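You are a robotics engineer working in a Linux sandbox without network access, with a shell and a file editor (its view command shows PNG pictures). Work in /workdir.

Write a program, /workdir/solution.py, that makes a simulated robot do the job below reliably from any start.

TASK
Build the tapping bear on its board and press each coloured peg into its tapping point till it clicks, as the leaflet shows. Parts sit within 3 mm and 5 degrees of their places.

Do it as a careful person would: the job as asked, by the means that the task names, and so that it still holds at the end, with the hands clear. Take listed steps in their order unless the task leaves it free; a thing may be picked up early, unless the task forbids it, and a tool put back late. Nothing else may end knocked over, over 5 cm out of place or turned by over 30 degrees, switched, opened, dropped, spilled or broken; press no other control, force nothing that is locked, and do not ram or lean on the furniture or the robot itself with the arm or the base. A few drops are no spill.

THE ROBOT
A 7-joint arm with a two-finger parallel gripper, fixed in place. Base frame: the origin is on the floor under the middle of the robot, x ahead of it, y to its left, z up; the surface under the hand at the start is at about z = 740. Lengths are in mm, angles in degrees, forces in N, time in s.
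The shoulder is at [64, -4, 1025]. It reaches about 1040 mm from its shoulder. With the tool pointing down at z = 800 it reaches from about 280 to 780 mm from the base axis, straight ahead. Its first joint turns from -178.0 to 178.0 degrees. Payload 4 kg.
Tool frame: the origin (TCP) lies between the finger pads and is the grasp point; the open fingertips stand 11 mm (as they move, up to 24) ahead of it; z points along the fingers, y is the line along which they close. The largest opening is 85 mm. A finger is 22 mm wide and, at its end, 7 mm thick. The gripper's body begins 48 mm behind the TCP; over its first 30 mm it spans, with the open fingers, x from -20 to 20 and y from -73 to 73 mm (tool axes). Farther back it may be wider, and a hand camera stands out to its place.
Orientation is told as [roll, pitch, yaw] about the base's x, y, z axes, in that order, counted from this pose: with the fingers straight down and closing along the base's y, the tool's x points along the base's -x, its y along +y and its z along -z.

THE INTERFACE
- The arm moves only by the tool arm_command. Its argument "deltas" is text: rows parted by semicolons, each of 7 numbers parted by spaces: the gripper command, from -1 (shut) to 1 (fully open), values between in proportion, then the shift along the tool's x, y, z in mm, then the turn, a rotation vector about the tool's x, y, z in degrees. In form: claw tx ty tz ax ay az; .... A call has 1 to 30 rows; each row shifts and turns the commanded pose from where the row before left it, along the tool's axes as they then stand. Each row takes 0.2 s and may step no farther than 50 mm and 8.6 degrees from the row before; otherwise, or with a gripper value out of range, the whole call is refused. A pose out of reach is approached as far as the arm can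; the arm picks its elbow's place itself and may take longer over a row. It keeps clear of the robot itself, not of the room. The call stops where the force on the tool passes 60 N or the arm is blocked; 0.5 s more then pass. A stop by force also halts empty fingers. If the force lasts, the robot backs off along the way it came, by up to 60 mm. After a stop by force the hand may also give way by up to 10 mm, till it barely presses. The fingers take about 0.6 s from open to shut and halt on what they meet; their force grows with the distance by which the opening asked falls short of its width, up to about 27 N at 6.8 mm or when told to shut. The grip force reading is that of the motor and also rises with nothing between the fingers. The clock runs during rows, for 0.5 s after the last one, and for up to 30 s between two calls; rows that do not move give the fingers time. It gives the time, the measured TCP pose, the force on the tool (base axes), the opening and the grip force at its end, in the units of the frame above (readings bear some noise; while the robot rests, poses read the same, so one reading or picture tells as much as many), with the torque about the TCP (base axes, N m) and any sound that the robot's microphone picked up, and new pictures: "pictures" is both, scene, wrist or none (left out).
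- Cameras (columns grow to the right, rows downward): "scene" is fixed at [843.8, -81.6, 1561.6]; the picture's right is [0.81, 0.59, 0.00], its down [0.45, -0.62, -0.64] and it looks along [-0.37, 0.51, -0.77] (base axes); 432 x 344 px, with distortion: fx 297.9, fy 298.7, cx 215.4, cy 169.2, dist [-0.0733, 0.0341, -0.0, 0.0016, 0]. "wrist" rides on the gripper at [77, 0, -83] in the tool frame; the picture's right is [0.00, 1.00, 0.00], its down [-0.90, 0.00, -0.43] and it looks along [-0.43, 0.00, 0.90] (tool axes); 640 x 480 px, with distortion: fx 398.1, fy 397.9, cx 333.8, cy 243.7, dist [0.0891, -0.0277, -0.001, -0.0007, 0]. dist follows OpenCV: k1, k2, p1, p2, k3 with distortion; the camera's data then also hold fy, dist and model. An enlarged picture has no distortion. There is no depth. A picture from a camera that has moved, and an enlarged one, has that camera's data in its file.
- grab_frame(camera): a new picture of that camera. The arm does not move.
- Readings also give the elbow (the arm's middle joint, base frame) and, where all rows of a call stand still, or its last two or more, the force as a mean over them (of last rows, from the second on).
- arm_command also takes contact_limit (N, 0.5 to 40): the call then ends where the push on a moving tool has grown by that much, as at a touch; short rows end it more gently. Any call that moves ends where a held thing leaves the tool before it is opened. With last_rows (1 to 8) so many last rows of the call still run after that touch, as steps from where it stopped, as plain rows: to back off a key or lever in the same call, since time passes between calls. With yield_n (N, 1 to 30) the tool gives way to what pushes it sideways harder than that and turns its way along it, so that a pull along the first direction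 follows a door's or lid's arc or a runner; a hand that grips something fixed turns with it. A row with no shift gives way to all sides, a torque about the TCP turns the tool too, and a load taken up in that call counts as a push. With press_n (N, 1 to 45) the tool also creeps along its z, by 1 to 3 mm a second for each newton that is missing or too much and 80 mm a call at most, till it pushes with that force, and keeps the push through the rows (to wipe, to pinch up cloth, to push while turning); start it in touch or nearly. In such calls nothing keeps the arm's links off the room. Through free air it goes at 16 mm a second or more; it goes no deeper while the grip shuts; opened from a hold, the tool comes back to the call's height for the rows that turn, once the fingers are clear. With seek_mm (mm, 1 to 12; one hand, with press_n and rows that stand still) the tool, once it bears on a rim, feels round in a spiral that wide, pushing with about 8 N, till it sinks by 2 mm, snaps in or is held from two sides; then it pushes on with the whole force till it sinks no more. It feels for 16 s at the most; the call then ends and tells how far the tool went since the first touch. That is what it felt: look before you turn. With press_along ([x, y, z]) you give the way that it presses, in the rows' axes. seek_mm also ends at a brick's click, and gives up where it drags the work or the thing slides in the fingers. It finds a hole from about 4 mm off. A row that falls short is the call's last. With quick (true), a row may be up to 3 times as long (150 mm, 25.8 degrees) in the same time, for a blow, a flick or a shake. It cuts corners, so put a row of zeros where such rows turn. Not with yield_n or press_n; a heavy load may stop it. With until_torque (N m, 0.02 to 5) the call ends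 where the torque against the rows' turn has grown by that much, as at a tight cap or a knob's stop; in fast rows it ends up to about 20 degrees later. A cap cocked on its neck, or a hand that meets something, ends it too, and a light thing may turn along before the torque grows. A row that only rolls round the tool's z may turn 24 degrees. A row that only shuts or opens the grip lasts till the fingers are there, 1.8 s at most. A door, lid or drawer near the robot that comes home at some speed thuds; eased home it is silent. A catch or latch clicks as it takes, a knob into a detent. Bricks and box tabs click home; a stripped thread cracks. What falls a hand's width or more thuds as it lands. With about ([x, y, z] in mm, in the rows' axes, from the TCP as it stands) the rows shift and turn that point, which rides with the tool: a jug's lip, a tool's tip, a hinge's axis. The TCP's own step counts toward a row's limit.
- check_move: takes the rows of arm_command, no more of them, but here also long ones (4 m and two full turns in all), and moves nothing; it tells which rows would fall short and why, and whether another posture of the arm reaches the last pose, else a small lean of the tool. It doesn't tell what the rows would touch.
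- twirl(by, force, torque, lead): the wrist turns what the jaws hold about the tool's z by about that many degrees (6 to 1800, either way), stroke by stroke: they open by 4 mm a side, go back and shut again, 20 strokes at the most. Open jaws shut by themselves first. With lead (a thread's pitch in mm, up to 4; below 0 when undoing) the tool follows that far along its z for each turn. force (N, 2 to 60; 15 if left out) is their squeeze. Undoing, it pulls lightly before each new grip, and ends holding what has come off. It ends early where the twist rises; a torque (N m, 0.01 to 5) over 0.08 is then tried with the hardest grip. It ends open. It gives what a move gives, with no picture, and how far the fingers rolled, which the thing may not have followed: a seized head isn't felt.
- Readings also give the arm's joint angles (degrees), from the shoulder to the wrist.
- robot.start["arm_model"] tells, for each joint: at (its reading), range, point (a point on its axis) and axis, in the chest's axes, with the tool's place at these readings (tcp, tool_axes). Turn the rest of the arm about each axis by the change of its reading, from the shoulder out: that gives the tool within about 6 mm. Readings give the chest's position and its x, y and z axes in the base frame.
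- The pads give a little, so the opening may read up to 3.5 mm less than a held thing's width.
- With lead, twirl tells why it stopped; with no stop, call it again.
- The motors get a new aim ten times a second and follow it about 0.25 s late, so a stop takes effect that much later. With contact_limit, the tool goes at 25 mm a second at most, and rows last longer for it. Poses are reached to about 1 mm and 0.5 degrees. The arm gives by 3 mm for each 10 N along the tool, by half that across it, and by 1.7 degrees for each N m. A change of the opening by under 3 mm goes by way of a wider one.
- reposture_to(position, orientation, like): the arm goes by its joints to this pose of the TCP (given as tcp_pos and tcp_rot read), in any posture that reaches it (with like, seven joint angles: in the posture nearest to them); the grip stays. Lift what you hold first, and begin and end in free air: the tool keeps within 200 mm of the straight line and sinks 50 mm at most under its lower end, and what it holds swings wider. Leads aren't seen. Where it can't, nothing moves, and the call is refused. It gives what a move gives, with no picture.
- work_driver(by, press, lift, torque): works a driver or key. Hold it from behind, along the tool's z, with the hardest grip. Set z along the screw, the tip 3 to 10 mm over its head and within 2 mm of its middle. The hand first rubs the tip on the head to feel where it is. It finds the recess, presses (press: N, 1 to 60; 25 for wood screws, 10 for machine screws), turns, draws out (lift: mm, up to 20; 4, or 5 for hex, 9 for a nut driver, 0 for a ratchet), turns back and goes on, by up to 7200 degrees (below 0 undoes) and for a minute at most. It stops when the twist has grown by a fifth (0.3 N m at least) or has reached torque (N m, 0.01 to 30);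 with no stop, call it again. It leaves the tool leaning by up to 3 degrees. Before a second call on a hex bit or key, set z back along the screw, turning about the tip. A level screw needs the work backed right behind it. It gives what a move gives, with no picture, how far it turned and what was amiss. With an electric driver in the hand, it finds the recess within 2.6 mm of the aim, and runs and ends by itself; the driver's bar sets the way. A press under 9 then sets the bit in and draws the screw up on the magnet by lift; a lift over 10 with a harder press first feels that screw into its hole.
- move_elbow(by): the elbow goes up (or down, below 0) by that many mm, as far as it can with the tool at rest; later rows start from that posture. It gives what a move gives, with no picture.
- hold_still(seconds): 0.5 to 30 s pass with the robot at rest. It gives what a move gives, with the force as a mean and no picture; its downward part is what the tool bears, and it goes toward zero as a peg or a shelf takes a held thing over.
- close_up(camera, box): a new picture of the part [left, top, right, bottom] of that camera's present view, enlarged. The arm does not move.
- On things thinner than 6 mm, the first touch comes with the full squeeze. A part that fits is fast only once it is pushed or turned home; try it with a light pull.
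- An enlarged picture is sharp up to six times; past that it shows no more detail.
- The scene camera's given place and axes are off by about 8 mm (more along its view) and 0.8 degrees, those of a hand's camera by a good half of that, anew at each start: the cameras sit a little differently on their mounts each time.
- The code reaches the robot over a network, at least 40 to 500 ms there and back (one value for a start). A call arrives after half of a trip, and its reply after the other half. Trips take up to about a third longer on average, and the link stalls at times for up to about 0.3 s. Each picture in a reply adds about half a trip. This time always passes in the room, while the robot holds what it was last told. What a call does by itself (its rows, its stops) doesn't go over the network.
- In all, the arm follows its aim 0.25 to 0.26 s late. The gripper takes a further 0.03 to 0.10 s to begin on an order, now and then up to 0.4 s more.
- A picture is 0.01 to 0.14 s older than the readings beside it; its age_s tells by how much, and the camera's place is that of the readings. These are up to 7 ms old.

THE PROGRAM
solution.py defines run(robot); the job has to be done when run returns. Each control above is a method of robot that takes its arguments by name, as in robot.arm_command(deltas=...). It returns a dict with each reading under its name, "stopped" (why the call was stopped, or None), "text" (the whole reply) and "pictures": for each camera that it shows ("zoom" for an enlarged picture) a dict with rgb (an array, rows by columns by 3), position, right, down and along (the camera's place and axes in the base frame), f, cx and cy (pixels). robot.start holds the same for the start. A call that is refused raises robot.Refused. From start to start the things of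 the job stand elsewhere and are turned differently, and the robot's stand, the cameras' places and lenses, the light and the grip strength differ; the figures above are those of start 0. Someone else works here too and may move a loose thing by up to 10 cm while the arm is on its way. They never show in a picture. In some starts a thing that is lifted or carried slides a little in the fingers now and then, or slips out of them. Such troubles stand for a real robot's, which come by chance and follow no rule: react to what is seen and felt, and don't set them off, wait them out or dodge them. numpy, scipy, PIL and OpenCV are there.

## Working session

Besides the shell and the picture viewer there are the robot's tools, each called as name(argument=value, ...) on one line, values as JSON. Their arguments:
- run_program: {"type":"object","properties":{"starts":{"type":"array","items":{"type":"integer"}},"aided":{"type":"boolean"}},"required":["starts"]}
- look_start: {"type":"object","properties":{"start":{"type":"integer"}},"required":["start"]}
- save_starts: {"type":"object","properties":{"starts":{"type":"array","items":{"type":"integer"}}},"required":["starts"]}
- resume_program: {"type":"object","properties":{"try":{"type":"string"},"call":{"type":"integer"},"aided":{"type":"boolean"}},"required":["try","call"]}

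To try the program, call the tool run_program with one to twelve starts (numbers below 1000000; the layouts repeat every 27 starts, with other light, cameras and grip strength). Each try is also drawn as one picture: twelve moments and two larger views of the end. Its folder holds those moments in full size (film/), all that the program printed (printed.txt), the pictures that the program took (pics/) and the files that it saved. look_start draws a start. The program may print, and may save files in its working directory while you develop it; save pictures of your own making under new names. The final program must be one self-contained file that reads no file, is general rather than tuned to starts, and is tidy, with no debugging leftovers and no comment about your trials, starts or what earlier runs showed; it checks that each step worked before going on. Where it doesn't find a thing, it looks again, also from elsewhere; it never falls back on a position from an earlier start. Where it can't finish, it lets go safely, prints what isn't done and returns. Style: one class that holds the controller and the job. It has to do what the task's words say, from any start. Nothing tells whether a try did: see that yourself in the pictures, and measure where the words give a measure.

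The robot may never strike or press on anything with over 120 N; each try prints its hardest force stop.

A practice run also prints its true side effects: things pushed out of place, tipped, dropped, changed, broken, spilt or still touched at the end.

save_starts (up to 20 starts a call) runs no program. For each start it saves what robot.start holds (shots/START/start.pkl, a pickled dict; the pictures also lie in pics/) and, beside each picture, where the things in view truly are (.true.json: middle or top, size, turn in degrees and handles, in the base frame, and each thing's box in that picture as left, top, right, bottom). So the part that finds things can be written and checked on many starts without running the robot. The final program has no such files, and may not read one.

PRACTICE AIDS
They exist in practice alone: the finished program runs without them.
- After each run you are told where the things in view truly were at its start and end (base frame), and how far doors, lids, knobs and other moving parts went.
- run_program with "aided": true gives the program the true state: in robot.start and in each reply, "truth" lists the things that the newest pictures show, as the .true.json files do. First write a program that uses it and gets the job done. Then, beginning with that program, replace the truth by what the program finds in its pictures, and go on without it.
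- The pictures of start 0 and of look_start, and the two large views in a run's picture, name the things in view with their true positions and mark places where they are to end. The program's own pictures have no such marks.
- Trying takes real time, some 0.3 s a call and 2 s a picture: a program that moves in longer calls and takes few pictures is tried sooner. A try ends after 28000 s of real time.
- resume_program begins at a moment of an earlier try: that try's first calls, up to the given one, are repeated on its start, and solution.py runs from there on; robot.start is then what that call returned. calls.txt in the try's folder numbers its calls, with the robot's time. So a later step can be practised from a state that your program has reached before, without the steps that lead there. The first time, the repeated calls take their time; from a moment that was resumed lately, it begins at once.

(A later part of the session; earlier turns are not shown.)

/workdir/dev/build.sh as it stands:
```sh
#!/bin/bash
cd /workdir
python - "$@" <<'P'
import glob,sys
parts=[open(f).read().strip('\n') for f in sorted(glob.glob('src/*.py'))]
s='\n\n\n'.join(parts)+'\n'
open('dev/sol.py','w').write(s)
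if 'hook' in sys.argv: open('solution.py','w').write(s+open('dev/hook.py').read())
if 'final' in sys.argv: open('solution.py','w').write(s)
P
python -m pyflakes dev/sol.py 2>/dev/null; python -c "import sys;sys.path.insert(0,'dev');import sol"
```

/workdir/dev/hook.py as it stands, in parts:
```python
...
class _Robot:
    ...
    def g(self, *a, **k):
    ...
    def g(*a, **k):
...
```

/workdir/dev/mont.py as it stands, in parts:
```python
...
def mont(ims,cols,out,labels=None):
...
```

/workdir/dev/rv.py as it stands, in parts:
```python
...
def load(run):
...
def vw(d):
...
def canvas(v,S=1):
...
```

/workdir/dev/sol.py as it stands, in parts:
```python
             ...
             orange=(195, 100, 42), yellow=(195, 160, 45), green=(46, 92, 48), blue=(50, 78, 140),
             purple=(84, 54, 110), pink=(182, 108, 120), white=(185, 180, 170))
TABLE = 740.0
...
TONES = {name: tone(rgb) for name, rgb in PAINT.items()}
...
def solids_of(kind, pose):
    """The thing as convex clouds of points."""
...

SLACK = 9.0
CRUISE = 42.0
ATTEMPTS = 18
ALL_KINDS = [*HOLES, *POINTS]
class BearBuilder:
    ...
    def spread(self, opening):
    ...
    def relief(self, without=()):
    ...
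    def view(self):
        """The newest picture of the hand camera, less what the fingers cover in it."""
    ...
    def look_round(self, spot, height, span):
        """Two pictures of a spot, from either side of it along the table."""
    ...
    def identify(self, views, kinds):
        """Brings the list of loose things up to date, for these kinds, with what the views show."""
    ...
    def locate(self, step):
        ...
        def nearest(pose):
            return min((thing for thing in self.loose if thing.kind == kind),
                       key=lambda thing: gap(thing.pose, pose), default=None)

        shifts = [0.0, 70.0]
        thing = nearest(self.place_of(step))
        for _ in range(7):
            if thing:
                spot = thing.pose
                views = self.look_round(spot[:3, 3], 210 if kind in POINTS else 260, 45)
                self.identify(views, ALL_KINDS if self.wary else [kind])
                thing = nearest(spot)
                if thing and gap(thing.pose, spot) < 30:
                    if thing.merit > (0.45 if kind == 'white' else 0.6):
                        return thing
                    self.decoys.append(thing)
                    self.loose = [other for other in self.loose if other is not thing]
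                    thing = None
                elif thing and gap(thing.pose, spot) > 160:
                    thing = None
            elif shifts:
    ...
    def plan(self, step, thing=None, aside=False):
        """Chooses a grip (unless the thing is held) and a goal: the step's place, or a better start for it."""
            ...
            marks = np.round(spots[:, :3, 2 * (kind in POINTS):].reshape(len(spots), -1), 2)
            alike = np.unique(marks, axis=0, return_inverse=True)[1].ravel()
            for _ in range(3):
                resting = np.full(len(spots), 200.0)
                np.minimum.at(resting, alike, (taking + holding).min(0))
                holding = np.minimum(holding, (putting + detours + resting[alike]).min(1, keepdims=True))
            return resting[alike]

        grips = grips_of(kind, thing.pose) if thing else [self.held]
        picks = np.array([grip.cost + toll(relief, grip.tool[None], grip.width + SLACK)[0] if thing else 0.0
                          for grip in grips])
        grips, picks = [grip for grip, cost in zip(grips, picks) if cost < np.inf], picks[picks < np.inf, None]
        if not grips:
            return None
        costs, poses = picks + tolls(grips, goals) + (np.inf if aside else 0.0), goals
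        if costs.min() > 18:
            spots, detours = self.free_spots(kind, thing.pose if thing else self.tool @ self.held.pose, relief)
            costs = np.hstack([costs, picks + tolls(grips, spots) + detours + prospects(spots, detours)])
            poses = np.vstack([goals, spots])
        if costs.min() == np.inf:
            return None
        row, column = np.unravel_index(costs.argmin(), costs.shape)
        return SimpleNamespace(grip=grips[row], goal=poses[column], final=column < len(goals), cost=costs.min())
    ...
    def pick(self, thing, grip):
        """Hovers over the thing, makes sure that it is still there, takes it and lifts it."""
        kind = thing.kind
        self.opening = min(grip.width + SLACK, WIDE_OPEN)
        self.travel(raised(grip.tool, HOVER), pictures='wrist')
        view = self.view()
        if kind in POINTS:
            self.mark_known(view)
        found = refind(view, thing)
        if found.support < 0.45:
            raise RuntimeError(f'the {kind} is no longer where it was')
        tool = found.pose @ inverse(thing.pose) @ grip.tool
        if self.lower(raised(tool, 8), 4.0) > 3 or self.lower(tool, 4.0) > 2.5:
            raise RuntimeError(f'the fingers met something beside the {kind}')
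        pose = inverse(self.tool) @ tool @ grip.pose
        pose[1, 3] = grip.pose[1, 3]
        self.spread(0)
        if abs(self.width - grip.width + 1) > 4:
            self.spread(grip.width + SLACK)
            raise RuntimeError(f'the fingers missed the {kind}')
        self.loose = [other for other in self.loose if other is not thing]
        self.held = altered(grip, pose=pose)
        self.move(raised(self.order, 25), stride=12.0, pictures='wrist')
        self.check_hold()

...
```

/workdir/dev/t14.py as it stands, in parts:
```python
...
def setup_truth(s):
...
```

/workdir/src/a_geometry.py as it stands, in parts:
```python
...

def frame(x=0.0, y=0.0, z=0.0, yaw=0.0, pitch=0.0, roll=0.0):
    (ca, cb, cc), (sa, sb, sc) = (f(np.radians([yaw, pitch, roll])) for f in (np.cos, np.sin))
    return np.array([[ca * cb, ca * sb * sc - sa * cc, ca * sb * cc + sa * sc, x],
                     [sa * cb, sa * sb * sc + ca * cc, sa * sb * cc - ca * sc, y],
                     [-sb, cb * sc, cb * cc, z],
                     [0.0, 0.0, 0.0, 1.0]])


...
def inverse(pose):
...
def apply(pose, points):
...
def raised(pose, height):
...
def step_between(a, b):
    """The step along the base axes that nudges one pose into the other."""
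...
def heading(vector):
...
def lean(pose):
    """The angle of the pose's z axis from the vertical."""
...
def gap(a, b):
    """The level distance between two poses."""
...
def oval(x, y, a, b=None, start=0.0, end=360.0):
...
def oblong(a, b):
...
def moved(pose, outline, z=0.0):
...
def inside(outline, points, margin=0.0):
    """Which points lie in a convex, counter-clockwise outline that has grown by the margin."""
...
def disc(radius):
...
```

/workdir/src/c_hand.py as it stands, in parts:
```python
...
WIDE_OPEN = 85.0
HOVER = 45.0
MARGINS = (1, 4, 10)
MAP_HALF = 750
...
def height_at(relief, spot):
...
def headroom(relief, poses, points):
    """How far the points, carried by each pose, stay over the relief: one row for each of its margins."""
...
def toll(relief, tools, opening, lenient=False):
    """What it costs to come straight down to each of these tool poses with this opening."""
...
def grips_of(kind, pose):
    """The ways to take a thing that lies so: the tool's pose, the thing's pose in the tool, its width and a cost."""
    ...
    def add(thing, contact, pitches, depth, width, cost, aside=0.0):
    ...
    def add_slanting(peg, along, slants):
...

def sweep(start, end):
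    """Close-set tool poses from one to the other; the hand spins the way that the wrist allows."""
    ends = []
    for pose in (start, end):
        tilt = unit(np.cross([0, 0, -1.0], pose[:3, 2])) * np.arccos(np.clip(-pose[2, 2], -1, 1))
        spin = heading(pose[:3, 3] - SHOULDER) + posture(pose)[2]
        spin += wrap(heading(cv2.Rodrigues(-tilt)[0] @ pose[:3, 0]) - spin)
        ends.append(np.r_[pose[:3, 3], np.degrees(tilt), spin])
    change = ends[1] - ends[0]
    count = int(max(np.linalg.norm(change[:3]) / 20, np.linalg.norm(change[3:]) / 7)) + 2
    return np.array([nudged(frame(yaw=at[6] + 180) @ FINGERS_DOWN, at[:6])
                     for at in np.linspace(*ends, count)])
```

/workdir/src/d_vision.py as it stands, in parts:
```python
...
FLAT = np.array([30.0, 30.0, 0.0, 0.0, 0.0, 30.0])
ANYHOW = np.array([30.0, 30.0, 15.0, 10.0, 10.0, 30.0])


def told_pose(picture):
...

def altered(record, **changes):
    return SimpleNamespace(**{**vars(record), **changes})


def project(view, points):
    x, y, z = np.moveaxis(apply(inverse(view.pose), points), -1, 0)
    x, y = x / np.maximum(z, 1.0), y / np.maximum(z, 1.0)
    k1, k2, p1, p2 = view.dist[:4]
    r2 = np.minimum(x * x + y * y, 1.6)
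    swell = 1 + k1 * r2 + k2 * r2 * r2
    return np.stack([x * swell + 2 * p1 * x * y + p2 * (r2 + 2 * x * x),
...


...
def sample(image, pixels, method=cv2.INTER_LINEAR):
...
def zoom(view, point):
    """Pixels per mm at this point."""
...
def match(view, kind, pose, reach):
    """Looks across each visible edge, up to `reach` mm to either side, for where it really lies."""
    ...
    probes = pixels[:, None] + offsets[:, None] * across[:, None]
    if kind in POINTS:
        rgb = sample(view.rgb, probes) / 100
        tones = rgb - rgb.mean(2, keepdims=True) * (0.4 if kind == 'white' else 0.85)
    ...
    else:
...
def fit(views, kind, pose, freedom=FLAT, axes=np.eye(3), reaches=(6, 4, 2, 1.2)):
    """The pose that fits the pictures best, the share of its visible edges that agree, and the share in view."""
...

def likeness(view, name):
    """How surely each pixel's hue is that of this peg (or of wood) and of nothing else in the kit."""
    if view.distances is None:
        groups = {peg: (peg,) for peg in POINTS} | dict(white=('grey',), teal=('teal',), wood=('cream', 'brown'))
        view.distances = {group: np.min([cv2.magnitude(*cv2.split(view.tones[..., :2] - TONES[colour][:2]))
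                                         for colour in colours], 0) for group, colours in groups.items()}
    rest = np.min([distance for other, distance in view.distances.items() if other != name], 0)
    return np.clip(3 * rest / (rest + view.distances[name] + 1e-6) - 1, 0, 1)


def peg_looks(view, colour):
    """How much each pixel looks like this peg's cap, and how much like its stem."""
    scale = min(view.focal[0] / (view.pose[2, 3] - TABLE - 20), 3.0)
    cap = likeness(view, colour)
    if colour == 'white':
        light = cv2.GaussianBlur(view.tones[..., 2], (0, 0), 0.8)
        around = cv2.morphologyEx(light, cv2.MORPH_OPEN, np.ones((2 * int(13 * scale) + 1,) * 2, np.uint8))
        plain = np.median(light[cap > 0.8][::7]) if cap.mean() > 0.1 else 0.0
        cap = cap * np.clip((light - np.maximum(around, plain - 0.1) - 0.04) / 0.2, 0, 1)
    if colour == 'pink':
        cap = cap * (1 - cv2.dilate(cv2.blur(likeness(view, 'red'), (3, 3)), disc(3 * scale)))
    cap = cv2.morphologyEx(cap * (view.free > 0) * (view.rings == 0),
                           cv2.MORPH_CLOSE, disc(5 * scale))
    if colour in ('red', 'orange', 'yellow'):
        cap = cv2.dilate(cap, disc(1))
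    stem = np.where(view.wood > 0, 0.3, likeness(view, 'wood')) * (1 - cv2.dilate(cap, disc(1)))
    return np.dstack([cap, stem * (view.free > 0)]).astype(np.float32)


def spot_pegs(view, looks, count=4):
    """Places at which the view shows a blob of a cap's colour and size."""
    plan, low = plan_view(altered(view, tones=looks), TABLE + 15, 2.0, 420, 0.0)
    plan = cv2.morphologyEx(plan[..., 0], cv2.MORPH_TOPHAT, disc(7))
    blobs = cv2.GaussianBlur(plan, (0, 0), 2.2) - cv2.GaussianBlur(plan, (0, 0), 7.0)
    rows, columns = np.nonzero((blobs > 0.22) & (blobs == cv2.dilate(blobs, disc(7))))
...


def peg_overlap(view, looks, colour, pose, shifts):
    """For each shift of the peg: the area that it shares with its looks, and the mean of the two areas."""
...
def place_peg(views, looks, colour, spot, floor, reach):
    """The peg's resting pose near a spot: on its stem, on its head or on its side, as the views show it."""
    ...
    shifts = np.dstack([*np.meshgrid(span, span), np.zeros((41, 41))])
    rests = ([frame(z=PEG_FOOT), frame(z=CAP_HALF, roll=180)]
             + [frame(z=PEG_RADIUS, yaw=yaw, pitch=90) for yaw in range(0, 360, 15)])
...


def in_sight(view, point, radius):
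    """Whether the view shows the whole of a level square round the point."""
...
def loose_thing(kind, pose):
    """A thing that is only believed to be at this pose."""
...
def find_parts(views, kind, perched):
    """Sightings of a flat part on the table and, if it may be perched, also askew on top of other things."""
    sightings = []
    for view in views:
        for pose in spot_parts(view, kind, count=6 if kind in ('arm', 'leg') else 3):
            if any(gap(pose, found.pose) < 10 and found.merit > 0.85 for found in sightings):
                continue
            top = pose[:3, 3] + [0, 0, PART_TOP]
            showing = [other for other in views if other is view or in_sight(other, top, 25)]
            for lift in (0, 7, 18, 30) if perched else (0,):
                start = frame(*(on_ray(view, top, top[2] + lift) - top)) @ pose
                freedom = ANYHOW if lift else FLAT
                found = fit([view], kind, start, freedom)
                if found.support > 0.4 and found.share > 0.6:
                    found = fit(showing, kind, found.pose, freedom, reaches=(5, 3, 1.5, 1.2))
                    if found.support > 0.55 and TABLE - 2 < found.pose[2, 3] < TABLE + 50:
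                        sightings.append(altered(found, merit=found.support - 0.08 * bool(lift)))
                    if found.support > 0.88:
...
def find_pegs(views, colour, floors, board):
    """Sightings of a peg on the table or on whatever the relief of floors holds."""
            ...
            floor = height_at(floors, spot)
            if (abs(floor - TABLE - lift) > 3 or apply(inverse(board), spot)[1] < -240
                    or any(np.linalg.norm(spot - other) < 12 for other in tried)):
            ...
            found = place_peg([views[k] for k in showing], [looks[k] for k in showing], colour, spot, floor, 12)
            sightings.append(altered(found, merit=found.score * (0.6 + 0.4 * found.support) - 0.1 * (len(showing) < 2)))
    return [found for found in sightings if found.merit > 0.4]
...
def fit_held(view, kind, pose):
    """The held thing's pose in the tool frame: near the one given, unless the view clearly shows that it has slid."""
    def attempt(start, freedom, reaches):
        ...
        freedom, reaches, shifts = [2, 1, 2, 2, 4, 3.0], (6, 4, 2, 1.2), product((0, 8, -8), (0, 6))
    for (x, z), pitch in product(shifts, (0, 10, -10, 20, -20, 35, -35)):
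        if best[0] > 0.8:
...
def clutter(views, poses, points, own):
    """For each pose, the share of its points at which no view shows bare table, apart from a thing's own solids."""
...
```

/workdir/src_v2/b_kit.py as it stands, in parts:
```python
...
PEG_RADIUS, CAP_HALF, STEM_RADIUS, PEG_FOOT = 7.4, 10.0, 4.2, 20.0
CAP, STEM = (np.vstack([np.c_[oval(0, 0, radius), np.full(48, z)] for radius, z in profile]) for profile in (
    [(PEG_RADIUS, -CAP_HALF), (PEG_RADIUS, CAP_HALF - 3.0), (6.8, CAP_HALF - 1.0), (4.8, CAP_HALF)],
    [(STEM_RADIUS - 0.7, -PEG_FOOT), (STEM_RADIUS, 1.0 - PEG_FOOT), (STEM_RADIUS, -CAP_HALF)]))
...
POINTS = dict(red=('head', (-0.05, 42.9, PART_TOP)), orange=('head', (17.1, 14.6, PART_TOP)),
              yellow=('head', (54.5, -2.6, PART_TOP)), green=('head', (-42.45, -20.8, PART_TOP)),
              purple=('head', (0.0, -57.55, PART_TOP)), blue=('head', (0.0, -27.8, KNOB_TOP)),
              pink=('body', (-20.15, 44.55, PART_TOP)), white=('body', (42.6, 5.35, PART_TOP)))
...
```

```bash
cd /workdir && cat dev/crop.py; grep -n -E "survey|yellow" runs/014_start41/log.txt | head -12 | cut -c1-170; python - <<'E'
import sys;sys.path.insert(0,'dev')
from rv import *
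V=load('014_start41');ims=[];ns=[]
for n,d in V.items():
    if n>212: break
    v=vw(d);p=np.array([589,20,755.])
    if in_sight(v,p,5):
        u=project(v,p);h=30*zoom(v,p);im=cv2.getRectSubPix(canvas(v),(int(2*h),)*2,tuple(u));ims.append(cv2.resize(im,(200,200),interpolation=cv2.INTER_CUBIC));ns.append(n)
v=vw(V[215]);ims.append(cv2.resize(canvas(v)[100:400,170:470],(200,200)));ns.append(215)
V=load('014_start47');v=vw(V[300]);ims.append(cv2.resize(canvas(v)[60:420,120:480],(200,200)));ns.append(300)
mont(ims,6,'dev/m1.png',ns)
E
```

```text
from rv import *
# crop.py RUN x y z halfmm n1 n2 ... : enlarged crops round a world point (or 'held')
V=load(sys.argv[1]);ims=[]
held=sys.argv[2]=='held'
a=sys.argv[3:] if held else sys.argv[5:]
half=float(a[0]);ns=[int(x) for x in a[1:] if x!='dots']
for n in ns:
    d=V[n];v=vw(d);p=(d.tool@d.held.pose)[:3,3] if held else np.array([float(x) for x in sys.argv[2:5]])
    u=project(v,p);h=half*zoom(v,p);S=160/h
    im=canvas(v,S)
    if 'dots' in a:
        if d.held: dots(im,v,d.held.kind,d.tool@d.held.pose,S,good=(255,255,0))
        for t in d.loose: dots(im,v,t.kind,t.pose,S)
    ims.append(cv2.getRectSubPix(im,(320,320),tuple((u*S).tolist())))
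mont(ims,min(len(ims),4),'dev/m1.png',ns)
15:  > survey
455:    > survey 0.00
472:    > survey 70.00
489:        {kind=yellow pose=[-34.8 1030.1 747.4 yaw 61.0 lean 90.0] share=0.74 support=0.44 score=0.67 merit=0.42}
494:  < locate {kind=yellow pose=[118.1 1054.3 750.0 yaw 0.0 lean 180.0] share=1.00 support=0.78 score=0.91 merit=0.73} cpu 76.7
495:  > plan 8 {kind=yellow pose=[118.1 1054.3 750.0 yaw 0.0 lean 180.0] share=1.00 support=0.78 score=0.91 merit=0.73}
503:  < locate {kind=yellow pose=[117.8 1053.6 750.0 yaw 0.0 lean 180.0] share=1.00 support=0.73 score=0.88 merit=0.79} cpu 8.2
504:  > plan 8 {kind=yellow pose=[117.8 1053.6 750.0 yaw 0.0 lean 180.0] share=1.00 support=0.73 score=0.88 merit=0.79}
512:  < locate {kind=yellow pose=[117.2 1053.3 750.0 yaw 0.0 lean 180.0] share=1.00 support=0.65 score=0.90 merit=0.77} cpu 6.9
513:  > plan 8 {kind=yellow pose=[117.2 1053.3 750.0 yaw 0.0 lean 180.0] share=1.00 support=0.65 score=0.90 merit=0.77}
521:  < locate {kind=yellow pose=[117.3 1053.4 750.0 yaw 0.0 lean 180.0] share=1.00 support=0.66 score=0.88 merit=0.76} cpu 6.2
522:  > plan 8 {kind=yellow pose=[117.3 1053.4 750.0 yaw 0.0 lean 180.0] share=1.00 support=0.66 score=0.88 merit=0.76}
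```

View /workdir/dev/m1.png

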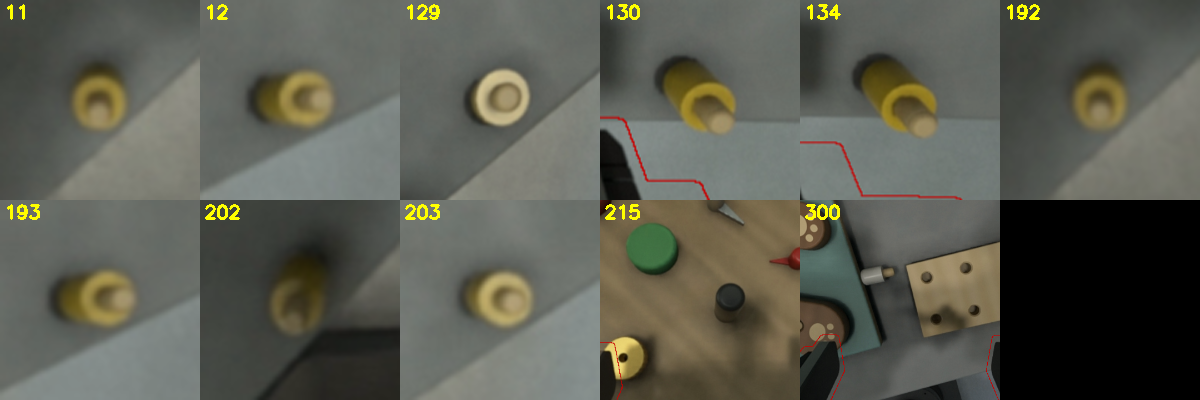

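```bash
cd /workdir && cat > dev/t20.py <<'E'
from rv import *
def builder(V,n,over=None):
    d=V[n];st=pickle.load(open('shots/0/start.pkl','rb'));b=BearBuilder(SimpleNamespace(start=st))
    b.tool=b.order=d.tool;b.board=d.board;b.built=d.built;b.loose=list(d.loose);b.fixtures=d.fixtures;b.held=d.held;b.mount=d.mount;b.gains=d.gains
    if over: b.overview=[vw(V[k]) for k in V if over[0]<=k<=over[1]]
    return b
if __name__=='__main__':
    V=load('014_start41');b=builder(V,203)
    for ns in ((11,12),(192,193),(202,203)):
        vs=[vw(V[n]) for n in ns];L=[peg_looks(v,'yellow') for v in vs]
        print(ns,[np.round(spot_pegs(v,l)).tolist() for v,l in zip(vs,L)])
        f=place_peg(vs,L,'yellow',np.array([589,20,755.]),740,12);print(f.pose[:3,3],lean(f.pose),f.score,f.support)
        for f in find_pegs(vs,'yellow',b.relief(),b.board): print('  ',f.pose[:3,3],lean(f.pose),f.score,f.support,f.merit)
    print(height_at(b.relief(),np.array([589,20,0.])),[c.mean(0) for c in b.fixtures[18:]])
    ims=[]
    for n in (11,12,192,193,203):
        v=vw(V[n]);p=np.array([589,20,755.]);u=project(v,p);h=30*zoom(v,p);l=peg_looks(v,'yellow')
        im=cv2.getRectSubPix((np.dstack([l,0*l[...,0]])*255).astype(np.uint8),(int(2*h),)*2,tuple(u));ims.append(cv2.resize(im,(160,160)))
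    mont(ims,5,'dev/m1.png',range(5))
E
python dev/t20.py
```

```text
(11, 12) [[], [[586.0, 27.0]]]
[594.17  30.63 747.4 ] 90.0 0.33281601667404176 0.2484193502993567
(192, 193) [[], [[586.0, 427.0], [570.0, 467.0], [586.0, 27.0]]]
[592.67  31.13 747.4 ] 90.0 0.35804800391197206 0.23571344780073533
   [581.44 410.41 777.4 ] 90.0 0.8737545132637023 0.3312087528392522 0.540010765008517
(202, 203) [[[595.0, 18.0]], []]
[601.16  17.17 747.4 ] 90.0 0.392928284406662 0.17868244585426904
740.0 [array([917.71, 227.12, 805.  ]), array([916.76, 221.25, 805.  ])]
```

```bash
cd /workdir && cat > dev/t21.py <<'E'
from t20 import *
V=load('014_start41');ims=[];print(V[11].gains,TONES['yellow'],TONES['cream'],TONES['brown'],TONES['orange'])
for n in (11,12,130,192,193,203):
    v=vw(V[n]);p=np.array([589,20,755.]);u=project(v,p);h=30*zoom(v,p);l=peg_looks(v,'yellow')
    im=cv2.getRectSubPix((np.dstack([l,likeness(v,'yellow')])*255).astype(np.uint8),(int(2*h),)*2,tuple(u));ims.append(cv2.resize(im,(160,160)))
    ring=project(v,moved(frame(589,20,760),oval(0,0,6)));print(n,np.median(sample(v.tones,ring[None])[0],0),np.median(sample(v.rgb,ring[None])[0],0),np.median(v.tones.reshape(-1,3),0))
mont(ims,6,'dev/m1.png',range(6))
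E
python dev/t21.py
```

```text
[0.96 1.   0.95] [ 0.19 -1.15  2.88] [ 0.16 -0.35  3.04] [ 0.32 -0.3   2.77] [ 0.63 -0.77  2.78]
11 [ 0.13 -0.6   2.87] [147.23 129.31  66.31] [-0.04 -0.04  2.88]
12 [ 0.12 -0.54  2.93] [158.42 141.67  79.77] [-0.05 -0.05  2.85]
130 [ 0.15 -1.03  2.8 ] [157.43 134.67  43.21] [-0.03 -0.05  2.8 ]
192 [ 0.13 -0.62  2.81] [131.1  114.81  61.22] [-0.04 -0.04  2.84]
193 [ 0.11 -0.54  2.92] [156.82 139.72  78.02] [-0.03 -0.04  2.85]
203 [ 0.09 -0.38  3.02] [178.06 162.93 107.03] [-0.03 -0.04  2.88]
```

View /workdir/dev/m1.png

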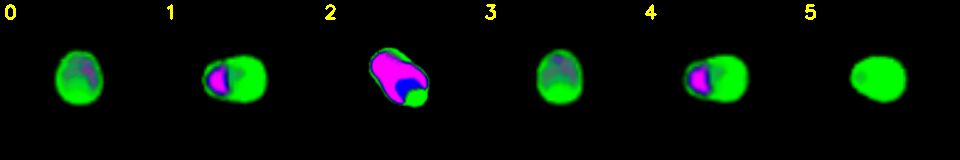

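```bash
cd /workdir && python - <<'E'
exec(open('dev/ed.py').read()) if False else None
open('dev/ed.py','w').write('''
def sub(path, old, new, count=1):
    s=open(path).read()
    assert s.count(old)>=1, (path, old)
    if count==1: assert s.count(old)==1, (path, old, s.count(old))
    open(path,'w').write(s.replace(old,new))
def between(path, start, end, new):
    s=open(path).read()
    i=s.index(start); j=s.index(end,i)
    open(path,'w').write(s[:i]+new+s[j:])
A,B,C,D,E='src/a_geometry.py','src/b_kit.py','src/c_hand.py','src/d_vision.py','src/e_job.py'
''')
E
cat > dev/t22.py <<'E'
from t14 import *
rng=np.random.default_rng(0);tot=0;bad=[];badl=0
for s in (3,9,14,20,25):
    b=setup_truth(s);b.loose=[t for t in b.loose if t.kind in POINTS or t.kind=='block'];b.built=tuple(range(6));rel=b.relief()
    n=0
    while n<120:
        x,y=rng.uniform(-250,380),rng.uniform(-200,150)
        P=b.board@frame(x,y,7.4,rng.uniform(0,360),90)
        pts=np.vstack([CAP,STEM]);fl=height_at(rel,P[:3,3]);P=raised(P,fl-740)
        room=headroom(rel,raised(P,.1)[None],pts)[:,0]
        if room[0]<0 or room[3]>0: continue
        n+=1;G=grips_of('red',P)
        c=min(toll(rel,g.tool[None],g.width+9)[0] for g in G)
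        if c==np.inf:
            c2=min(toll(rel,g.tool[None],g.width+5,True)[0] for g in G)
            bad.append((s,round(x),round(y),round(fl-740),round(heading((inverse(b.board)@P)[:,2])),c2<np.inf));badl+=c2==np.inf
    tot+=n
print(len(bad),badl,'of',tot,'near obstacles; on table',sum(q[3]==0 for q in bad),sum(q[3]==0 and not q[5] for q in bad));print([q[:5] for q in bad if not q[5]][:25])
E
python dev/t22.py
python - <<'E'
exec(open('/workdir/dev/ed.py').read())
between(C,"    def add_slanting(","    pitches = (0,","""    def add_slanting(peg, along, slants, cost=0.0):
        contact = peg @ frame(z=along, pitch=-90)
        add(peg, contact, slants, 6.0, 2 * PEG_RADIUS, cost)
        add(peg, contact @ frame(yaw=180), np.negative(slants), 6.0, 2 * PEG_RADIUS, cost)

""")
between(C,"        add_slanting(peg, 0.0,","    else:\n        for yaw in range(0, 360, 15):\n            add_slanting","""        add_slanting(peg, 0.0, (0, 20, -20, 40, 45, 50))
        for along in (6, -6, 12, -12):
            add_slanting(peg, along, (0, 20, -20), abs(along) / 3)
        for yaw, aside in product((90, -90), (0, 6, -6)):
            add(peg, peg @ frame(z=(CAP_HALF - PEG_FOOT) / 2, pitch=-90) @ frame(yaw=yaw), (0, 16, -16, 32), 6.0,
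                CAP_HALF + PEG_FOOT, 10.0 + abs(aside), aside)
""")
E
dev/build.sh; python dev/t22.py
```

```text
256 198 of 600 near obstacles; on table 137 109
[(3, 138, -66, 14, -1), (3, 5, -131, 14, 33), (3, -156, 140, 0, -40), (3, 80, -169, 0, -7), (3, 110, -198, 0, -82), (3, 163, 120, 0, 23), (3, 345, -130, 0, -176), (3, -2, 147, 14, -27), (3, -154, 6, 0, -109), (3, 0, -129, 14, -22), (3, 85, 94, 14, 175), (3, 132, -133, 14, 42), (3, 27, 71, 30, -180), (3, -159, 62, 0, -119), (3, 14, 146, 14, 150), (3, -15, -126, 14, 147), (3, 27, 148, 14, -51), (3, -91, 88, 14, -128), (3, 129, -149, 14, 19), (3, 90, -175, 0, 125), (3, -146, -149, 0, 85), (3, -11, 145, 14, -124), (3, -157, 85, 0, -117), (3, 133, -15, 14, -16), (3, -133, -131, 14, 136)]
90 65 of 600 near obstacles; on table 51 37
[(3, 14, 146, 14, 150), (3, 38, 148, 14, 59), (3, -51, -172, 0, -157), (3, 31, -170, 0, 157), (9, 86, 95, 14, 172), (9, 276, -172, 0, -30), (9, 211, -74, 0, -149), (9, 47, -132, 14, 158), (9, 277, -54, 0, 78), (9, -93, -73, 14, -10), (9, 41, -133, 14, 109), (9, -42, -169, 0, -165), (9, 78, -52, 14, -27), (9, -14, -175, 0, -44), (9, 70, -170, 0, 46), (9, -75, -76, 14, 11), (9, 35, -123, 14, 11), (9, 312, -74, 0, -170), (9, -85, -172, 0, -32), (9, 58, 14, 14, 26), (9, 353, 45, 0, -40), (9, 271, -174, 0, -29), (9, 154, -160, 0, -63), (9, 161, -125, 0, -42), (14, 13, 145, 14, 140)]
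```

```bash
cd /workdir && cat > dev/t23.py <<'E'
# regression of the peg search on recorded tries
from t20 import *
import re
def cases(run):
    L=open(f'runs/{run}/log.txt').read().split('\n');V=load(run);last=[];out=[];sv=None
    for i,l in enumerate(L):
        m=re.match(r'\s*# (\d+) ',l)
        if m and int(m[1]) in V: last.append(int(m[1]))
        if sv is None and re.match(r'\s*> survey',l): sv=[len(last)]
        if sv and len(sv)==1 and '< persist' not in l and '> advance' in l: sv.append(len(last))
        m=re.match(r'\s*< locate \{kind=(\w+) pose=\[(\S+) (\S+) (\S+) yaw \S+ lean ([\d.]+)',l)
        if m and m[1] in POINTS and any('> check_hold' in x for x in L[i:i+14]): out.append((m[1],np.array([float(m[k]) for k in (2,3,4)]),float(m[5]),last[-2:]))
    return V,out,last[sv[0]:sv[1]]
if __name__=='__main__':
  for run in sys.argv[1:]:
    V,C,sv=cases(run);o=[];first={}
    if run=='014_start41': C.append(('yellow',np.array([589,20,750.]),180,[192,193]));C.append(('yellow',np.array([589,20,750.]),180,[202,203]));C.append(('yellow',np.array([589,20,750.]),180,[129,12]))
    if run=='014_start47': C.append(('white',np.array([533.7,306.4,747.4]),90,[299,300]))
    for k,p,ln,ns in C:
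        first.setdefault(k,(p,ln));b=builder(V,ns[-1]);vs=[vw(V[n]) for n in ns];b.loose=[t for t in b.loose if t.kind!=k];b.identify(vs,[k])
        t=[t for t in b.loose if t.kind==k]
        if not t: o.append(k[:3]+':NONE');continue
        t=t[0];e=np.linalg.norm(t.pose[:3,3]-p);o.append(f'{k[:3]}:{t.merit:.2f}'+(f'!e{e:.1f}' if e>.8 else '')+('!LEAN' if abs(lean(t.pose)-ln)>5 else ''))
    print(run[4:],'close',' '.join(o));o=[]
    b=builder(V,sv[-1]);b.loose=[];b.identify([vw(V[n]) for n in sv],ALL_KINDS)
    for k in POINTS:
        t=[t for t in b.loose if t.kind==k]
        if not t: o.append(k[:3]+':NONE');continue
        t=t[0];e=np.linalg.norm(t.pose[:3,3]-first[k][0]) if k in first else -1
        o.append(f'{k[:3]}:{t.merit:.2f}'+(f'!e{e:.0f}' if e>2 else '?' if e<0 else '')+('!LEAN' if k in first and abs(lean(t.pose)-first[k][1])>5 else ''))
    print('     survey',' '.join(o),flush=True)
E
(python dev/t23.py 011_start3 012_start0 012_start9 012_start12 > /tmp/a.txt & python dev/t23.py 014_start39 014_start41 014_start47 014_start31 > /tmp/b.txt; wait); cat /tmp/a.txt /tmp/b.txt
```

```text
start39 close red:0.85 ora:0.83 yel:0.91 gre:0.82 gre:0.85 pur:0.86 blu:0.90 pin:0.76 whi:0.89
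     survey red:0.84 ora:0.87 yel:0.92 gre:0.68!e13!LEAN pur:0.73 blu:0.84 pin:0.82 whi:0.71
start41 close red:0.81 ora:0.91 ora:0.90 ora:0.88 yel:NONE yel:NONE yel:NONE
     survey red:0.76 ora:0.73 yel:0.40!e1076!LEAN gre:0.72? pur:0.73? blu:0.80? pin:0.87? whi:0.72?
start47 close red:0.84 ora:0.84 yel:0.87 gre:0.81 pur:0.86 blu:0.83 pin:0.91 whi:0.71!e12.6!LEAN
     survey red:0.83 ora:0.60 yel:0.84 gre:0.76 pur:0.79 blu:0.78 pin:0.84 whi:0.70
start31 close red:0.84 ora:0.83 yel:0.86 gre:0.84 pur:0.82 blu:0.86 pin:0.91 whi:0.77
     survey red:0.79 ora:0.85 yel:0.83 gre:0.69 pur:0.69 blu:0.81 pin:0.89 whi:0.70Traceback (most recent call last):
  File "/workdir/dev/t23.py", line 16, in <module>
    V,C,sv=cases(run);o=[];first={}
           ~~~~~^^^^^
  File "/workdir/dev/t23.py", line 13, in cases
    return V,out,last[sv[0]:sv[1]]
                            ~~^^^
IndexError: list index out of range
```

```bash
cd /workdir && sed -i "s/and '< persist' not in l and '> advance' in l/and '> locate' in l/" dev/t23.py && python dev/t23.py 012_start0 012_start9 012_start12 2>&1 | tail -7; python - <<'E'
exec(open('/workdir/dev/ed.py').read())
between(D,'def likeness(','def spot_pegs','''def likeness(view, name):
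    """How surely each pixel's hue is that of this peg (or of wood) and of nothing else in the kit."""
    if view.distances is None:
        groups = {peg: (peg,) for peg in POINTS}
        groups.update(white=('grey',), yellow=('yellow', 'straw'), teal=('teal',), wood=('cream', 'brown'))
        view.distances = {group: np.min([cv2.magnitude(*cv2.split(view.tones[..., :2] - TONES[colour][:2]))
                                         for colour in colours], 0) for group, colours in groups.items()}
    rest = np.min([distance for other, distance in view.distances.items() if other != name], 0)
    return np.clip(3 * rest / (rest + view.distances[name] + 1e-6) - 1, 0, 1)


def peg_looks(view, colour):
    """How much each pixel looks like this peg's cap, and how much like its stem."""
    scale = min(view.focal[0] / (view.pose[2, 3] - TABLE - 20), 3.0)
    cap = likeness(view, colour)
    if colour == 'white':
        light = cv2.GaussianBlur(view.tones[..., 2], (0, 0), 0.8)
        around = cv2.morphologyEx(light, cv2.MORPH_OPEN, np.ones((2 * int(13 * scale) + 1,) * 2, np.uint8))
        plain = np.median(light[cap > 0.8][::7]) if cap.mean() > 0.1 else 0.0
        cap = cap * np.clip((light - np.maximum(around, plain - 0.1) - 0.04) / 0.2, 0, 1)
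    if colour == 'pink':
        cap = cap * (1 - cv2.dilate(cv2.blur(likeness(view, 'red'), (3, 3)), disc(3 * scale)))
    cap = cv2.morphologyEx(cap * (view.free > 0) * (view.rings == 0), cv2.MORPH_CLOSE, disc(5 * scale))
    if colour in ('red', 'orange', 'yellow'):
        cap = cv2.dilate(cap, disc(1))
    stem = np.where(view.wood > 0, 0.3, likeness(view, 'wood')) * (1 - cv2.dilate(cap, disc(1)))
    if colour != 'white':
        # Gloss washes the colour out of a flat end, so whatever is not bare table beside the colour counts by half.
        washed = (1 - likeness(view, 'white') - likeness(view, 'teal')) * (view.wood == 0) * (view.free > 0)
        cap = np.maximum(cap, 0.5 * washed * cv2.dilate(cv2.blur(cap, (3, 3)), disc(10 * scale)))
    return np.dstack([cap, stem * (view.free > 0)]).astype(np.float32)


''')
sub(B,"purple=(84, 54, 110),","straw=(225, 195, 110), purple=(84, 54, 110),")
between(D,'    rests = ([frame(z=PEG_FOOT)','def in_sight','''    sightings = []
    for rests in ([frame(z=PEG_FOOT)], [frame(z=CAP_HALF, roll=180)],
                  [frame(z=PEG_RADIUS, yaw=yaw, pitch=90) for yaw in range(0, 360, 15)]):
        poses = frame(*spot[:2], floor) @ np.array(rests)
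        areas = np.array([np.sum([peg_overlap(*pair, colour, pose, shifts) for pair in zip(views, looks)], 0)
                          for pose in poses])
        scores = areas[:, 0] / areas[:, 1] - 0.05 * (lean(poses[0]) > 45)
        index, row, column = np.unravel_index(scores.argmax(), scores.shape)
        found = fit(views, colour, frame(*shifts[row, column]) @ poses[index],
                    np.array([1.5, 1.5, 0, 0, 0, 8.0 * (len(rests) > 1)]), reaches=(2, 1.5))
        sightings.append(altered(found, merit=scores.max() * (0.6 + 0.4 * found.support)))
    return max(sightings, key=lambda found: found.merit)


''')
sub(D,"altered(found, merit=found.score * (0.6 + 0.4 * found.support) - 0.1 * (len(showing) < 2))","altered(found, merit=found.merit - 0.1 * (len(showing) < 2))")
sub(D,"apply(inverse(board), spot)[1] < -240","not inside(WORK_AREA, apply(inverse(board), spot)[:2])")
sub(D,"ANYHOW = np.array([30.0, 30.0, 15.0, 10.0, 10.0, 30.0])\n","ANYHOW = np.array([30.0, 30.0, 15.0, 10.0, 10.0, 30.0])\nWORK_AREA = oblong(540, 320) + [60, 70]\n")
s=open('dev/t20.py').read();open('dev/t20.py','w').write(s[:s.index("if __name__")])
E
dev/build.sh; (python dev/t23.py 012_start0 012_start9 012_start12 > /tmp/a.txt & python dev/t23.py 014_start39 014_start41 014_start47 014_start31 > /tmp/b.txt; wait); echo; cat /tmp/a.txt /tmp/b.txt
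```

```text
start0 close red:0.88 ora:0.89 yel:0.91 gre:0.86 pur:0.85 blu:0.91 pin:0.85 whi:0.83
     survey red:0.85 ora:0.87 yel:0.89 gre:0.79 pur:0.78 blu:0.89 pin:0.89 whi:0.88
start9 close red:0.86 ora:0.87 yel:0.90 gre:0.85 pur:0.85 blu:0.88 pin:0.91 whi:0.81
     survey red:0.79 ora:0.81 yel:0.83 gre:0.77 pur:0.75 blu:0.79 pin:0.66 whi:0.74
start12 close red:0.85 ora:0.85 yel:0.86 gre:0.82 gre:0.87
     survey red:0.81 ora:0.82 yel:0.85 gre:0.67!e13!LEAN pur:0.65? blu:0.80? pin:0.88? whi:0.56?

start0 close red:0.91 ora:0.92 yel:0.94 gre:0.86 pur:0.85 blu:0.91 pin:0.85 whi:0.83
     survey red:0.86 ora:0.88 yel:0.92 gre:0.79 pur:0.79 blu:0.89 pin:0.89 whi:0.88
start9 close red:0.89 ora:0.89 yel:0.91 gre:0.85 pur:0.85 blu:0.88 pin:0.91 whi:0.81
     survey red:0.82 ora:0.84 yel:0.85 gre:0.77 pur:0.75 blu:0.79 pin:0.66 whi:0.74
start12 close red:0.89 ora:0.89 yel:0.89 gre:0.80 gre:0.84
     survey red:0.83 ora:0.83 yel:0.85 gre:0.76 pur:0.65? blu:0.80? pin:0.88? whi:0.56?
start39 close red:0.88 ora:0.88 yel:0.93 gre:0.80 gre:0.85 pur:0.86 blu:0.90 pin:0.76 whi:0.89
     survey red:0.86 ora:0.87 yel:0.90 gre:0.76 pur:0.73 blu:0.84 pin:0.82 whi:0.71
start41 close red:0.85 ora:0.88 ora:0.86 ora:0.90 yel:0.75 yel:0.70 yel:0.64!e10.1!LEAN
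     survey red:0.80 ora:0.73 yel:0.75 gre:0.72? pur:0.73? blu:0.80? pin:0.87? whi:0.72?
start47 close red:0.87 ora:0.88 yel:0.92 gre:0.81 pur:0.86 blu:0.83 pin:0.91 whi:0.77
     survey red:0.85 ora:0.63 yel:0.86 gre:0.76 pur:0.79 blu:0.78 pin:0.84 whi:0.70
start31 close red:0.87 ora:0.87 yel:0.90 gre:0.84 pur:0.82 blu:0.86 pin:0.91 whi:0.77
     survey red:0.81 ora:0.87 yel:0.86 gre:0.68 pur:0.69 blu:0.81 pin:0.89 whi:0.70
```

```bash
cd /workdir && cat > dev/t24.py <<'E'
from rv import *
for run in sys.argv[1:]:
    V=load(run);first=None;print();print(run[4:],end=': ')
    for n,d in V.items():
        if not d.held or d.held.kind in POINTS: first=None;continue
        if first is None or first.kind!=d.held.kind: first=d.held;print('|',d.held.kind,end=' ')
        v=vw(d);P=d.tool@first.pose
        f=fit([v],first.kind,P,np.array([.3,.2,.3,.3,.5,.3]),d.tool[:3,:3],(1.2,1.2))
        e=step_between(first.pose,fit_held(v,first.kind,first.pose));e2=step_between(first.pose,inverse(d.tool)@f.pose)
        print(f'{f.support:.2f}({np.linalg.norm(e2[:3]):.1f},{np.linalg.norm(e2[3:]):.1f}/{np.linalg.norm(e[:3]):.1f},{np.linalg.norm(e[3:]):.1f})',end=' ')
E
python dev/t24.py 012_start0 012_start9 014_start39 014_start41 014_start47 014_start31
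```

```text
start0: | body 0.97(0.2,0.6/1.2,2.5) 0.97(0.3,0.7/1.2,2.3) | body 0.90(0.3,0.6/0.3,0.8) 0.90(0.2,0.5/0.2,0.7) 0.86(0.2,0.5/0.2,0.6) 0.84(0.2,0.5/0.1,0.6) 0.87(0.3,0.6/0.3,0.7) | head 0.99(0.3,0.4/0.3,0.4) 0.99(0.3,0.5/0.3,0.6) | head 0.98(0.4,0.3/0.4,0.4) 0.96(0.4,0.4/0.4,0.4) | arm 0.91(0.2,0.5/0.4,0.4) 0.94(0.2,0.5/0.2,0.8) | arm 0.99(0.4,0.6/0.5,0.5) 0.92(0.3,0.8/0.3,0.8) | leg 0.96(0.2,0.1/0.2,0.2) 0.98(0.4,0.1/1.1,0.6) | leg 1.00(0.2,1.3/0.2,1.5) 0.92(0.2,1.3/0.2,1.6) 
start9: | body 0.90(0.9,0.5/1.1,1.1) 0.93(0.8,0.6/1.0,1.1) | head 0.99(0.4,0.5/0.5,0.6) 0.98(0.3,0.4/0.4,0.5) | arm 0.94(0.3,0.8/0.8,1.8) 0.87(0.4,0.7/0.4,0.9) | arm 0.97(0.4,0.8/1.2,1.5) 0.95(0.5,0.4/1.2,1.0) | leg 0.92(0.2,0.2/0.4,0.2) 0.99(0.5,0.3/1.3,0.3) | leg 0.92(0.3,0.1/0.4,0.3) 0.98(0.3,0.3/0.7,0.6) 
start39: | body 0.85(0.6,1.0/0.9,1.6) 0.93(0.6,0.6/0.8,0.8) | head 0.97(0.3,0.4/0.3,0.4) 0.98(0.4,0.9/0.4,1.0) 0.69(0.9,2.2/1.1,2.9) | arm 0.86(0.3,0.9/1.0,1.7) 0.96(0.3,1.1/0.9,1.7) | arm 0.94(0.3,0.8/0.2,1.0) 0.90(0.2,0.9/0.1,1.2) | leg 0.93(0.5,0.2/0.9,0.4) 0.97(0.5,0.2/0.9,0.3) | leg 0.93(0.2,0.8/1.1,1.3) 0.85(0.2,1.1/0.3,1.4) 
start41: | body 0.85(1.1,1.5/1.3,2.0) 0.88(1.2,0.6/1.4,1.1) | head 0.97(0.2,0.2/0.2,0.3) 0.98(0.1,0.2/0.1,0.3) | arm 0.99(0.7,1.1/1.1,1.0) 0.91(0.6,1.1/0.9,1.1) | arm 0.98(0.3,0.5/0.4,0.5) 0.93(0.3,0.6/0.2,0.7) | leg 0.91(0.3,0.2/0.3,0.3) 0.98(0.3,0.3/0.7,0.9) | leg 0.91(0.3,0.5/0.6,0.5) 0.97(0.4,0.1/0.7,0.1) 
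start47: | body 0.91(0.1,0.4/0.1,0.8) 0.97(0.2,0.3/0.2,0.6) | head 0.95(0.6,0.3/0.7,0.3) 0.29(0.1,0.3/3.8,5.3) 0.29(0.1,0.3/3.8,5.3) | arm 0.94(0.6,0.7/0.7,0.9) 0.88(0.5,0.8/0.5,0.9) | arm 0.89(0.4,0.6/0.6,0.6) 0.93(0.4,0.7/0.5,0.8) | leg 0.90(0.1,0.2/0.2,0.7) 0.95(0.2,0.1/1.0,0.5) | leg 0.94(0.4,0.1/0.6,0.2) 0.91(0.3,0.1/0.6,0.7) 
start31: | body 0.92(0.6,0.2/0.6,0.5) 0.96(0.6,0.3/0.7,0.8) | head 0.99(0.2,0.2/0.2,0.2) 0.98(0.2,0.1/0.2,0.1) | arm 0.98(0.6,0.2/2.5,0.9) 0.99(0.6,0.3/2.1,0.9) | arm 0.81(0.4,0.6/0.7,1.8) 0.76(0.4,0.3/0.1,3.0) 0.78(0.4,0.2/0.9,1.1) | arm 0.88(0.3,0.8/0.5,1.1) 0.92(0.2,0.9/0.5,1.2) | leg 0.99(0.3,1.1/1.1,1.6) 0.87(0.0,1.3/0.4,1.8) | leg 0.82(0.4,0.2/0.6,1.1) 0.85(0.3,0.5/1.2,2.4) 
```

```bash
cd /workdir && python - <<'E'
exec(open('/workdir/dev/ed.py').read())
between(D,"    if kind in POINTS:\n        best = attempt","    for (x, z), pitch","""    merit, found = attempt(pose, [0.3, 0.2, 0.3, 0.3, 0.5, 0.3], (1.2, 1.2))
    if kind in POINTS:
        best = merit + 0.2, pose
        freedom, reaches, shifts = [0.5, 0.3, 0.5, 0, 2.0, 0], (3, 2, 1.2), product((0, 4, -4), (0, 4, -4))
    else:
        best = (merit + 0.05, found) if merit > 0.4 else (0.45, pose)
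        freedom, reaches, shifts = [2, 1, 2, 2, 4, 3.0], (6, 4, 2, 1.2), product((0, 8, -8), (0, 6))
""")
between(E,"                spot = thing.pose\n","                if thing and gap(thing.pose, spot) < 30","""                spot, views = thing.pose, []
                for span in (70, 25):
                    views += self.look_round(spot[:3, 3], 200 if kind in POINTS else 260, span)
                    self.identify(views, ALL_KINDS if self.wary else [kind])
                    thing = nearest(spot)
                    if thing and thing.merit > 0.7:
                        break
""")
between(E,"        grips = grips_of(kind, thing.pose) if thing","        costs, poses =","""        grips = ways_to_take(thing, relief) if thing else [self.held]
        if not grips:
            return None
        picks = np.array([[grip.cost] for grip in grips]) * bool(thing)
""")
sub(C,"def sweep(",'''def ways_to_take(thing, relief):
    """The grips that the arm can get at, with their full costs and openings; tight ones if there are no others."""
    for spare in (SLACK, SLACK / 2):
        grips = [altered(grip, opening=min(grip.width + spare, WIDE_OPEN),
                         cost=grip.cost + toll(relief, grip.tool[None], grip.width + spare, spare < SLACK)[0])
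                 for grip in grips_of(thing.kind, thing.pose)]
        grips = [grip for grip in grips if grip.cost < np.inf]
        if grips:
            break
    return grips


def sweep(''')
sub(C,"HOVER = 45.0\n","SLACK = 9.0\nHOVER = 45.0\n")
sub(E,"SLACK = 9.0\n","")
sub(E,"self.opening = min(grip.width + SLACK, WIDE_OPEN)","self.opening = grip.opening")
sub(E,"            self.spread(grip.width + SLACK)\n","            self.spread(grip.opening)\n")
s=open(D).read();i=s.index('def altered(');j=s.index('def project(');blk=s[i:j];open(D,'w').write(s[:i]+s[j:])
sub(A,'def frame(x=0.0',blk+'def frame(x=0.0')
E
dev/build.sh hook; cat > dev/t25.py <<'E'
from t20 import *
def show(b,i,th):
    for _ in range(5):
        t0=time.time();p=b.plan(i,th)
        if not p: print('  none');break
        print(f'  pick tilt {180-lean(p.grip.tool):.0f} w {p.grip.width} open {p.grip.opening} -> {p.goal[:3,3]} lean {lean(p.goal):.0f} hd {heading(p.goal[:,2]):.0f} tilt {180-lean(p.goal@inverse(p.grip.pose)):.0f} cost {p.cost:.1f} {p.final} {time.time()-t0:.1f}s')
        if p.final: break
        th.pose=p.goal
if __name__=='__main__':
    V=load('014_start47');b=builder(V,300,(11,20));b.loose=[t for t in b.loose if t.kind!='white'];th=loose_thing('white',frame(533.7,306.4,747.4,131,90));b.loose.append(th);show(b,13,th)
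    V=load('014_start41');b=builder(V,203,(11,20));th=loose_thing('yellow',frame(589,20,750,roll=180));b.loose.append(th);show(b,8,th)
E
python dev/t25.py; grep -E "< plan|> put_down" runs/014_start41/log.txt | grep -A1 orange | sed 's/.*goal=/goal=/' | cut -c1-120
```

```text
  pick tilt 0 w 14.8 open 23.8 -> [681.85 114.06 747.4 ] lean 90 hd -106 tilt 0 cost 31.3 False 0.5s
  pick tilt 40 w 14.8 open 23.8 -> [681.85 114.06 760.  ] lean 0 hd 0 tilt 50 cost 18.3 False 0.4s
  pick tilt 8 w 14.8 open 23.8 -> [487.53 409.87 780.  ] lean 0 hd 0 tilt 8 cost 1.1 True 0.3s
  pick tilt 45 w 14.8 open 23.8 -> [231.61 598.96 747.4 ] lean 90 hd 168 tilt 45 cost 43.7 False 0.5s
  pick tilt 40 w 14.8 open 23.8 -> [211.35 576.83 760.  ] lean 0 hd 0 tilt 50 cost 17.7 False 0.4s
  pick tilt 0 w 14.8 open 23.8 -> [584.25 414.72 780.  ] lean 0 hd 0 tilt 0 cost 0.5 True 0.3s
goal=[211.4 576.8 747.4 yaw -12.5 lean 90.0] final=False cost=32.28} cpu 0.4
goal=[211.4 576.8 747.4 yaw 167.5 lean 90.0] final=False cost=31.89} cpu 0.3
  > put_down [211.4 576.8 747.4 yaw 167.5 lean 90.0]
goal=[211.4 576.8 760.0 yaw 137.5 lean 0.0] final=False cost=18.62} cpu 0.4
goal=[211.4 576.8 760.0 yaw 167.5 lean 0.0] final=False cost=13.05} cpu 0.4
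  > put_down [211.4 576.8 760.0 yaw 167.5 lean 0.0]
goal=[568.3 452.7 780.0 yaw -132.5 lean 0.0] final=True cost=1.49} cpu 0.4
goal=[568.3 452.7 780.0 yaw -132.5 lean 0.0] final=True cost=1.44} cpu 0.0
```

```bash
cd /workdir && cat > dev/t26.py <<'E'
from t20 import *
V=load('014_start41');b=builder(V,203,(11,20));rel=b.relief()
outline = np.vstack([oval(0, 0, radius) for radius in (1, 10, 20, 30, 40)]);points=moved(np.eye(4), outline, 1.0)
for y in range(180,-121,-30):
    spots=np.array([b.board@frame(x,y) for x in range(-360,421,30)]);room=headroom(rel,spots,points);c=200*clutter(b.overview,spots,points[::3],solids_of('red',frame(0,0)))
    print(' '.join(' ..' if r<=0 else f'{k:2.0f}'+('t' if t<0 else ' ') for k,r,t in zip(c,room[2],room[3])))
E
python dev/t26.py
```

```text
23   ..  ..  ..  ..  ..  ..  ..  ..  ..  ..  ..  ..  ..  ..  ..  ..  ..  0t  0   5   2   0   ..  ..  ..  ..
20  43  150t 142  70  48   ..  ..  ..  ..  ..  ..  ..  ..  ..  ..  ..  ..  .. 43  55  30   5   ..  ..  ..  ..
25  70  180  188  178  162   ..  ..  ..  ..  ..  ..  ..  ..  ..  ..  ..  ..  .. 165  165  115  10   ..  ..  ..  ..
30  108  182  178  172  178   ..  ..  ..  ..  ..  ..  ..  ..  ..  ..  ..  ..  .. 192  185  77  10   ..  ..  ..  ..
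25  48  135  127  162  142   ..  ..  ..  ..  ..  ..  ..  ..  ..  ..  ..  ..  .. 172  182  127   ..  ..  0t  ..  ..
15  15  55  118  123  48   ..  ..  ..  ..  ..  ..  ..  ..  ..  ..  ..  ..  .. 120  132  48   ..  ..  ..  5  25 
12   0  10  27  35  18   ..  ..  ..  ..  ..  ..  ..  ..  ..  ..  ..  ..  .. 32  48  30   ..  ..  ..  .. 18 
 7   0  12  95  110  75   ..  ..  ..  ..  ..  ..  ..  ..  ..  ..  ..  ..  .. 80t 123  105  18t  ..  ..  ..  ..
 7   0  20  52  62  45   ..  ..  ..  ..  ..  ..  ..  ..  ..  ..  ..  ..  ..  .. 60t 38t 10t  ..  ..  ..  ..
 7   7  48  95  35  92   ..  ..  ..  ..  ..  ..  ..  ..  ..  ..  ..  ..  ..  ..  ..  ..  ..  ..  ..  ..  ..
 7  27  145  130  55  132   ..  ..  ..  ..  ..  ..  ..  ..  ..  ..  ..  ..  ..  ..  ..  ..  ..  ..  ..  ..  ..
```

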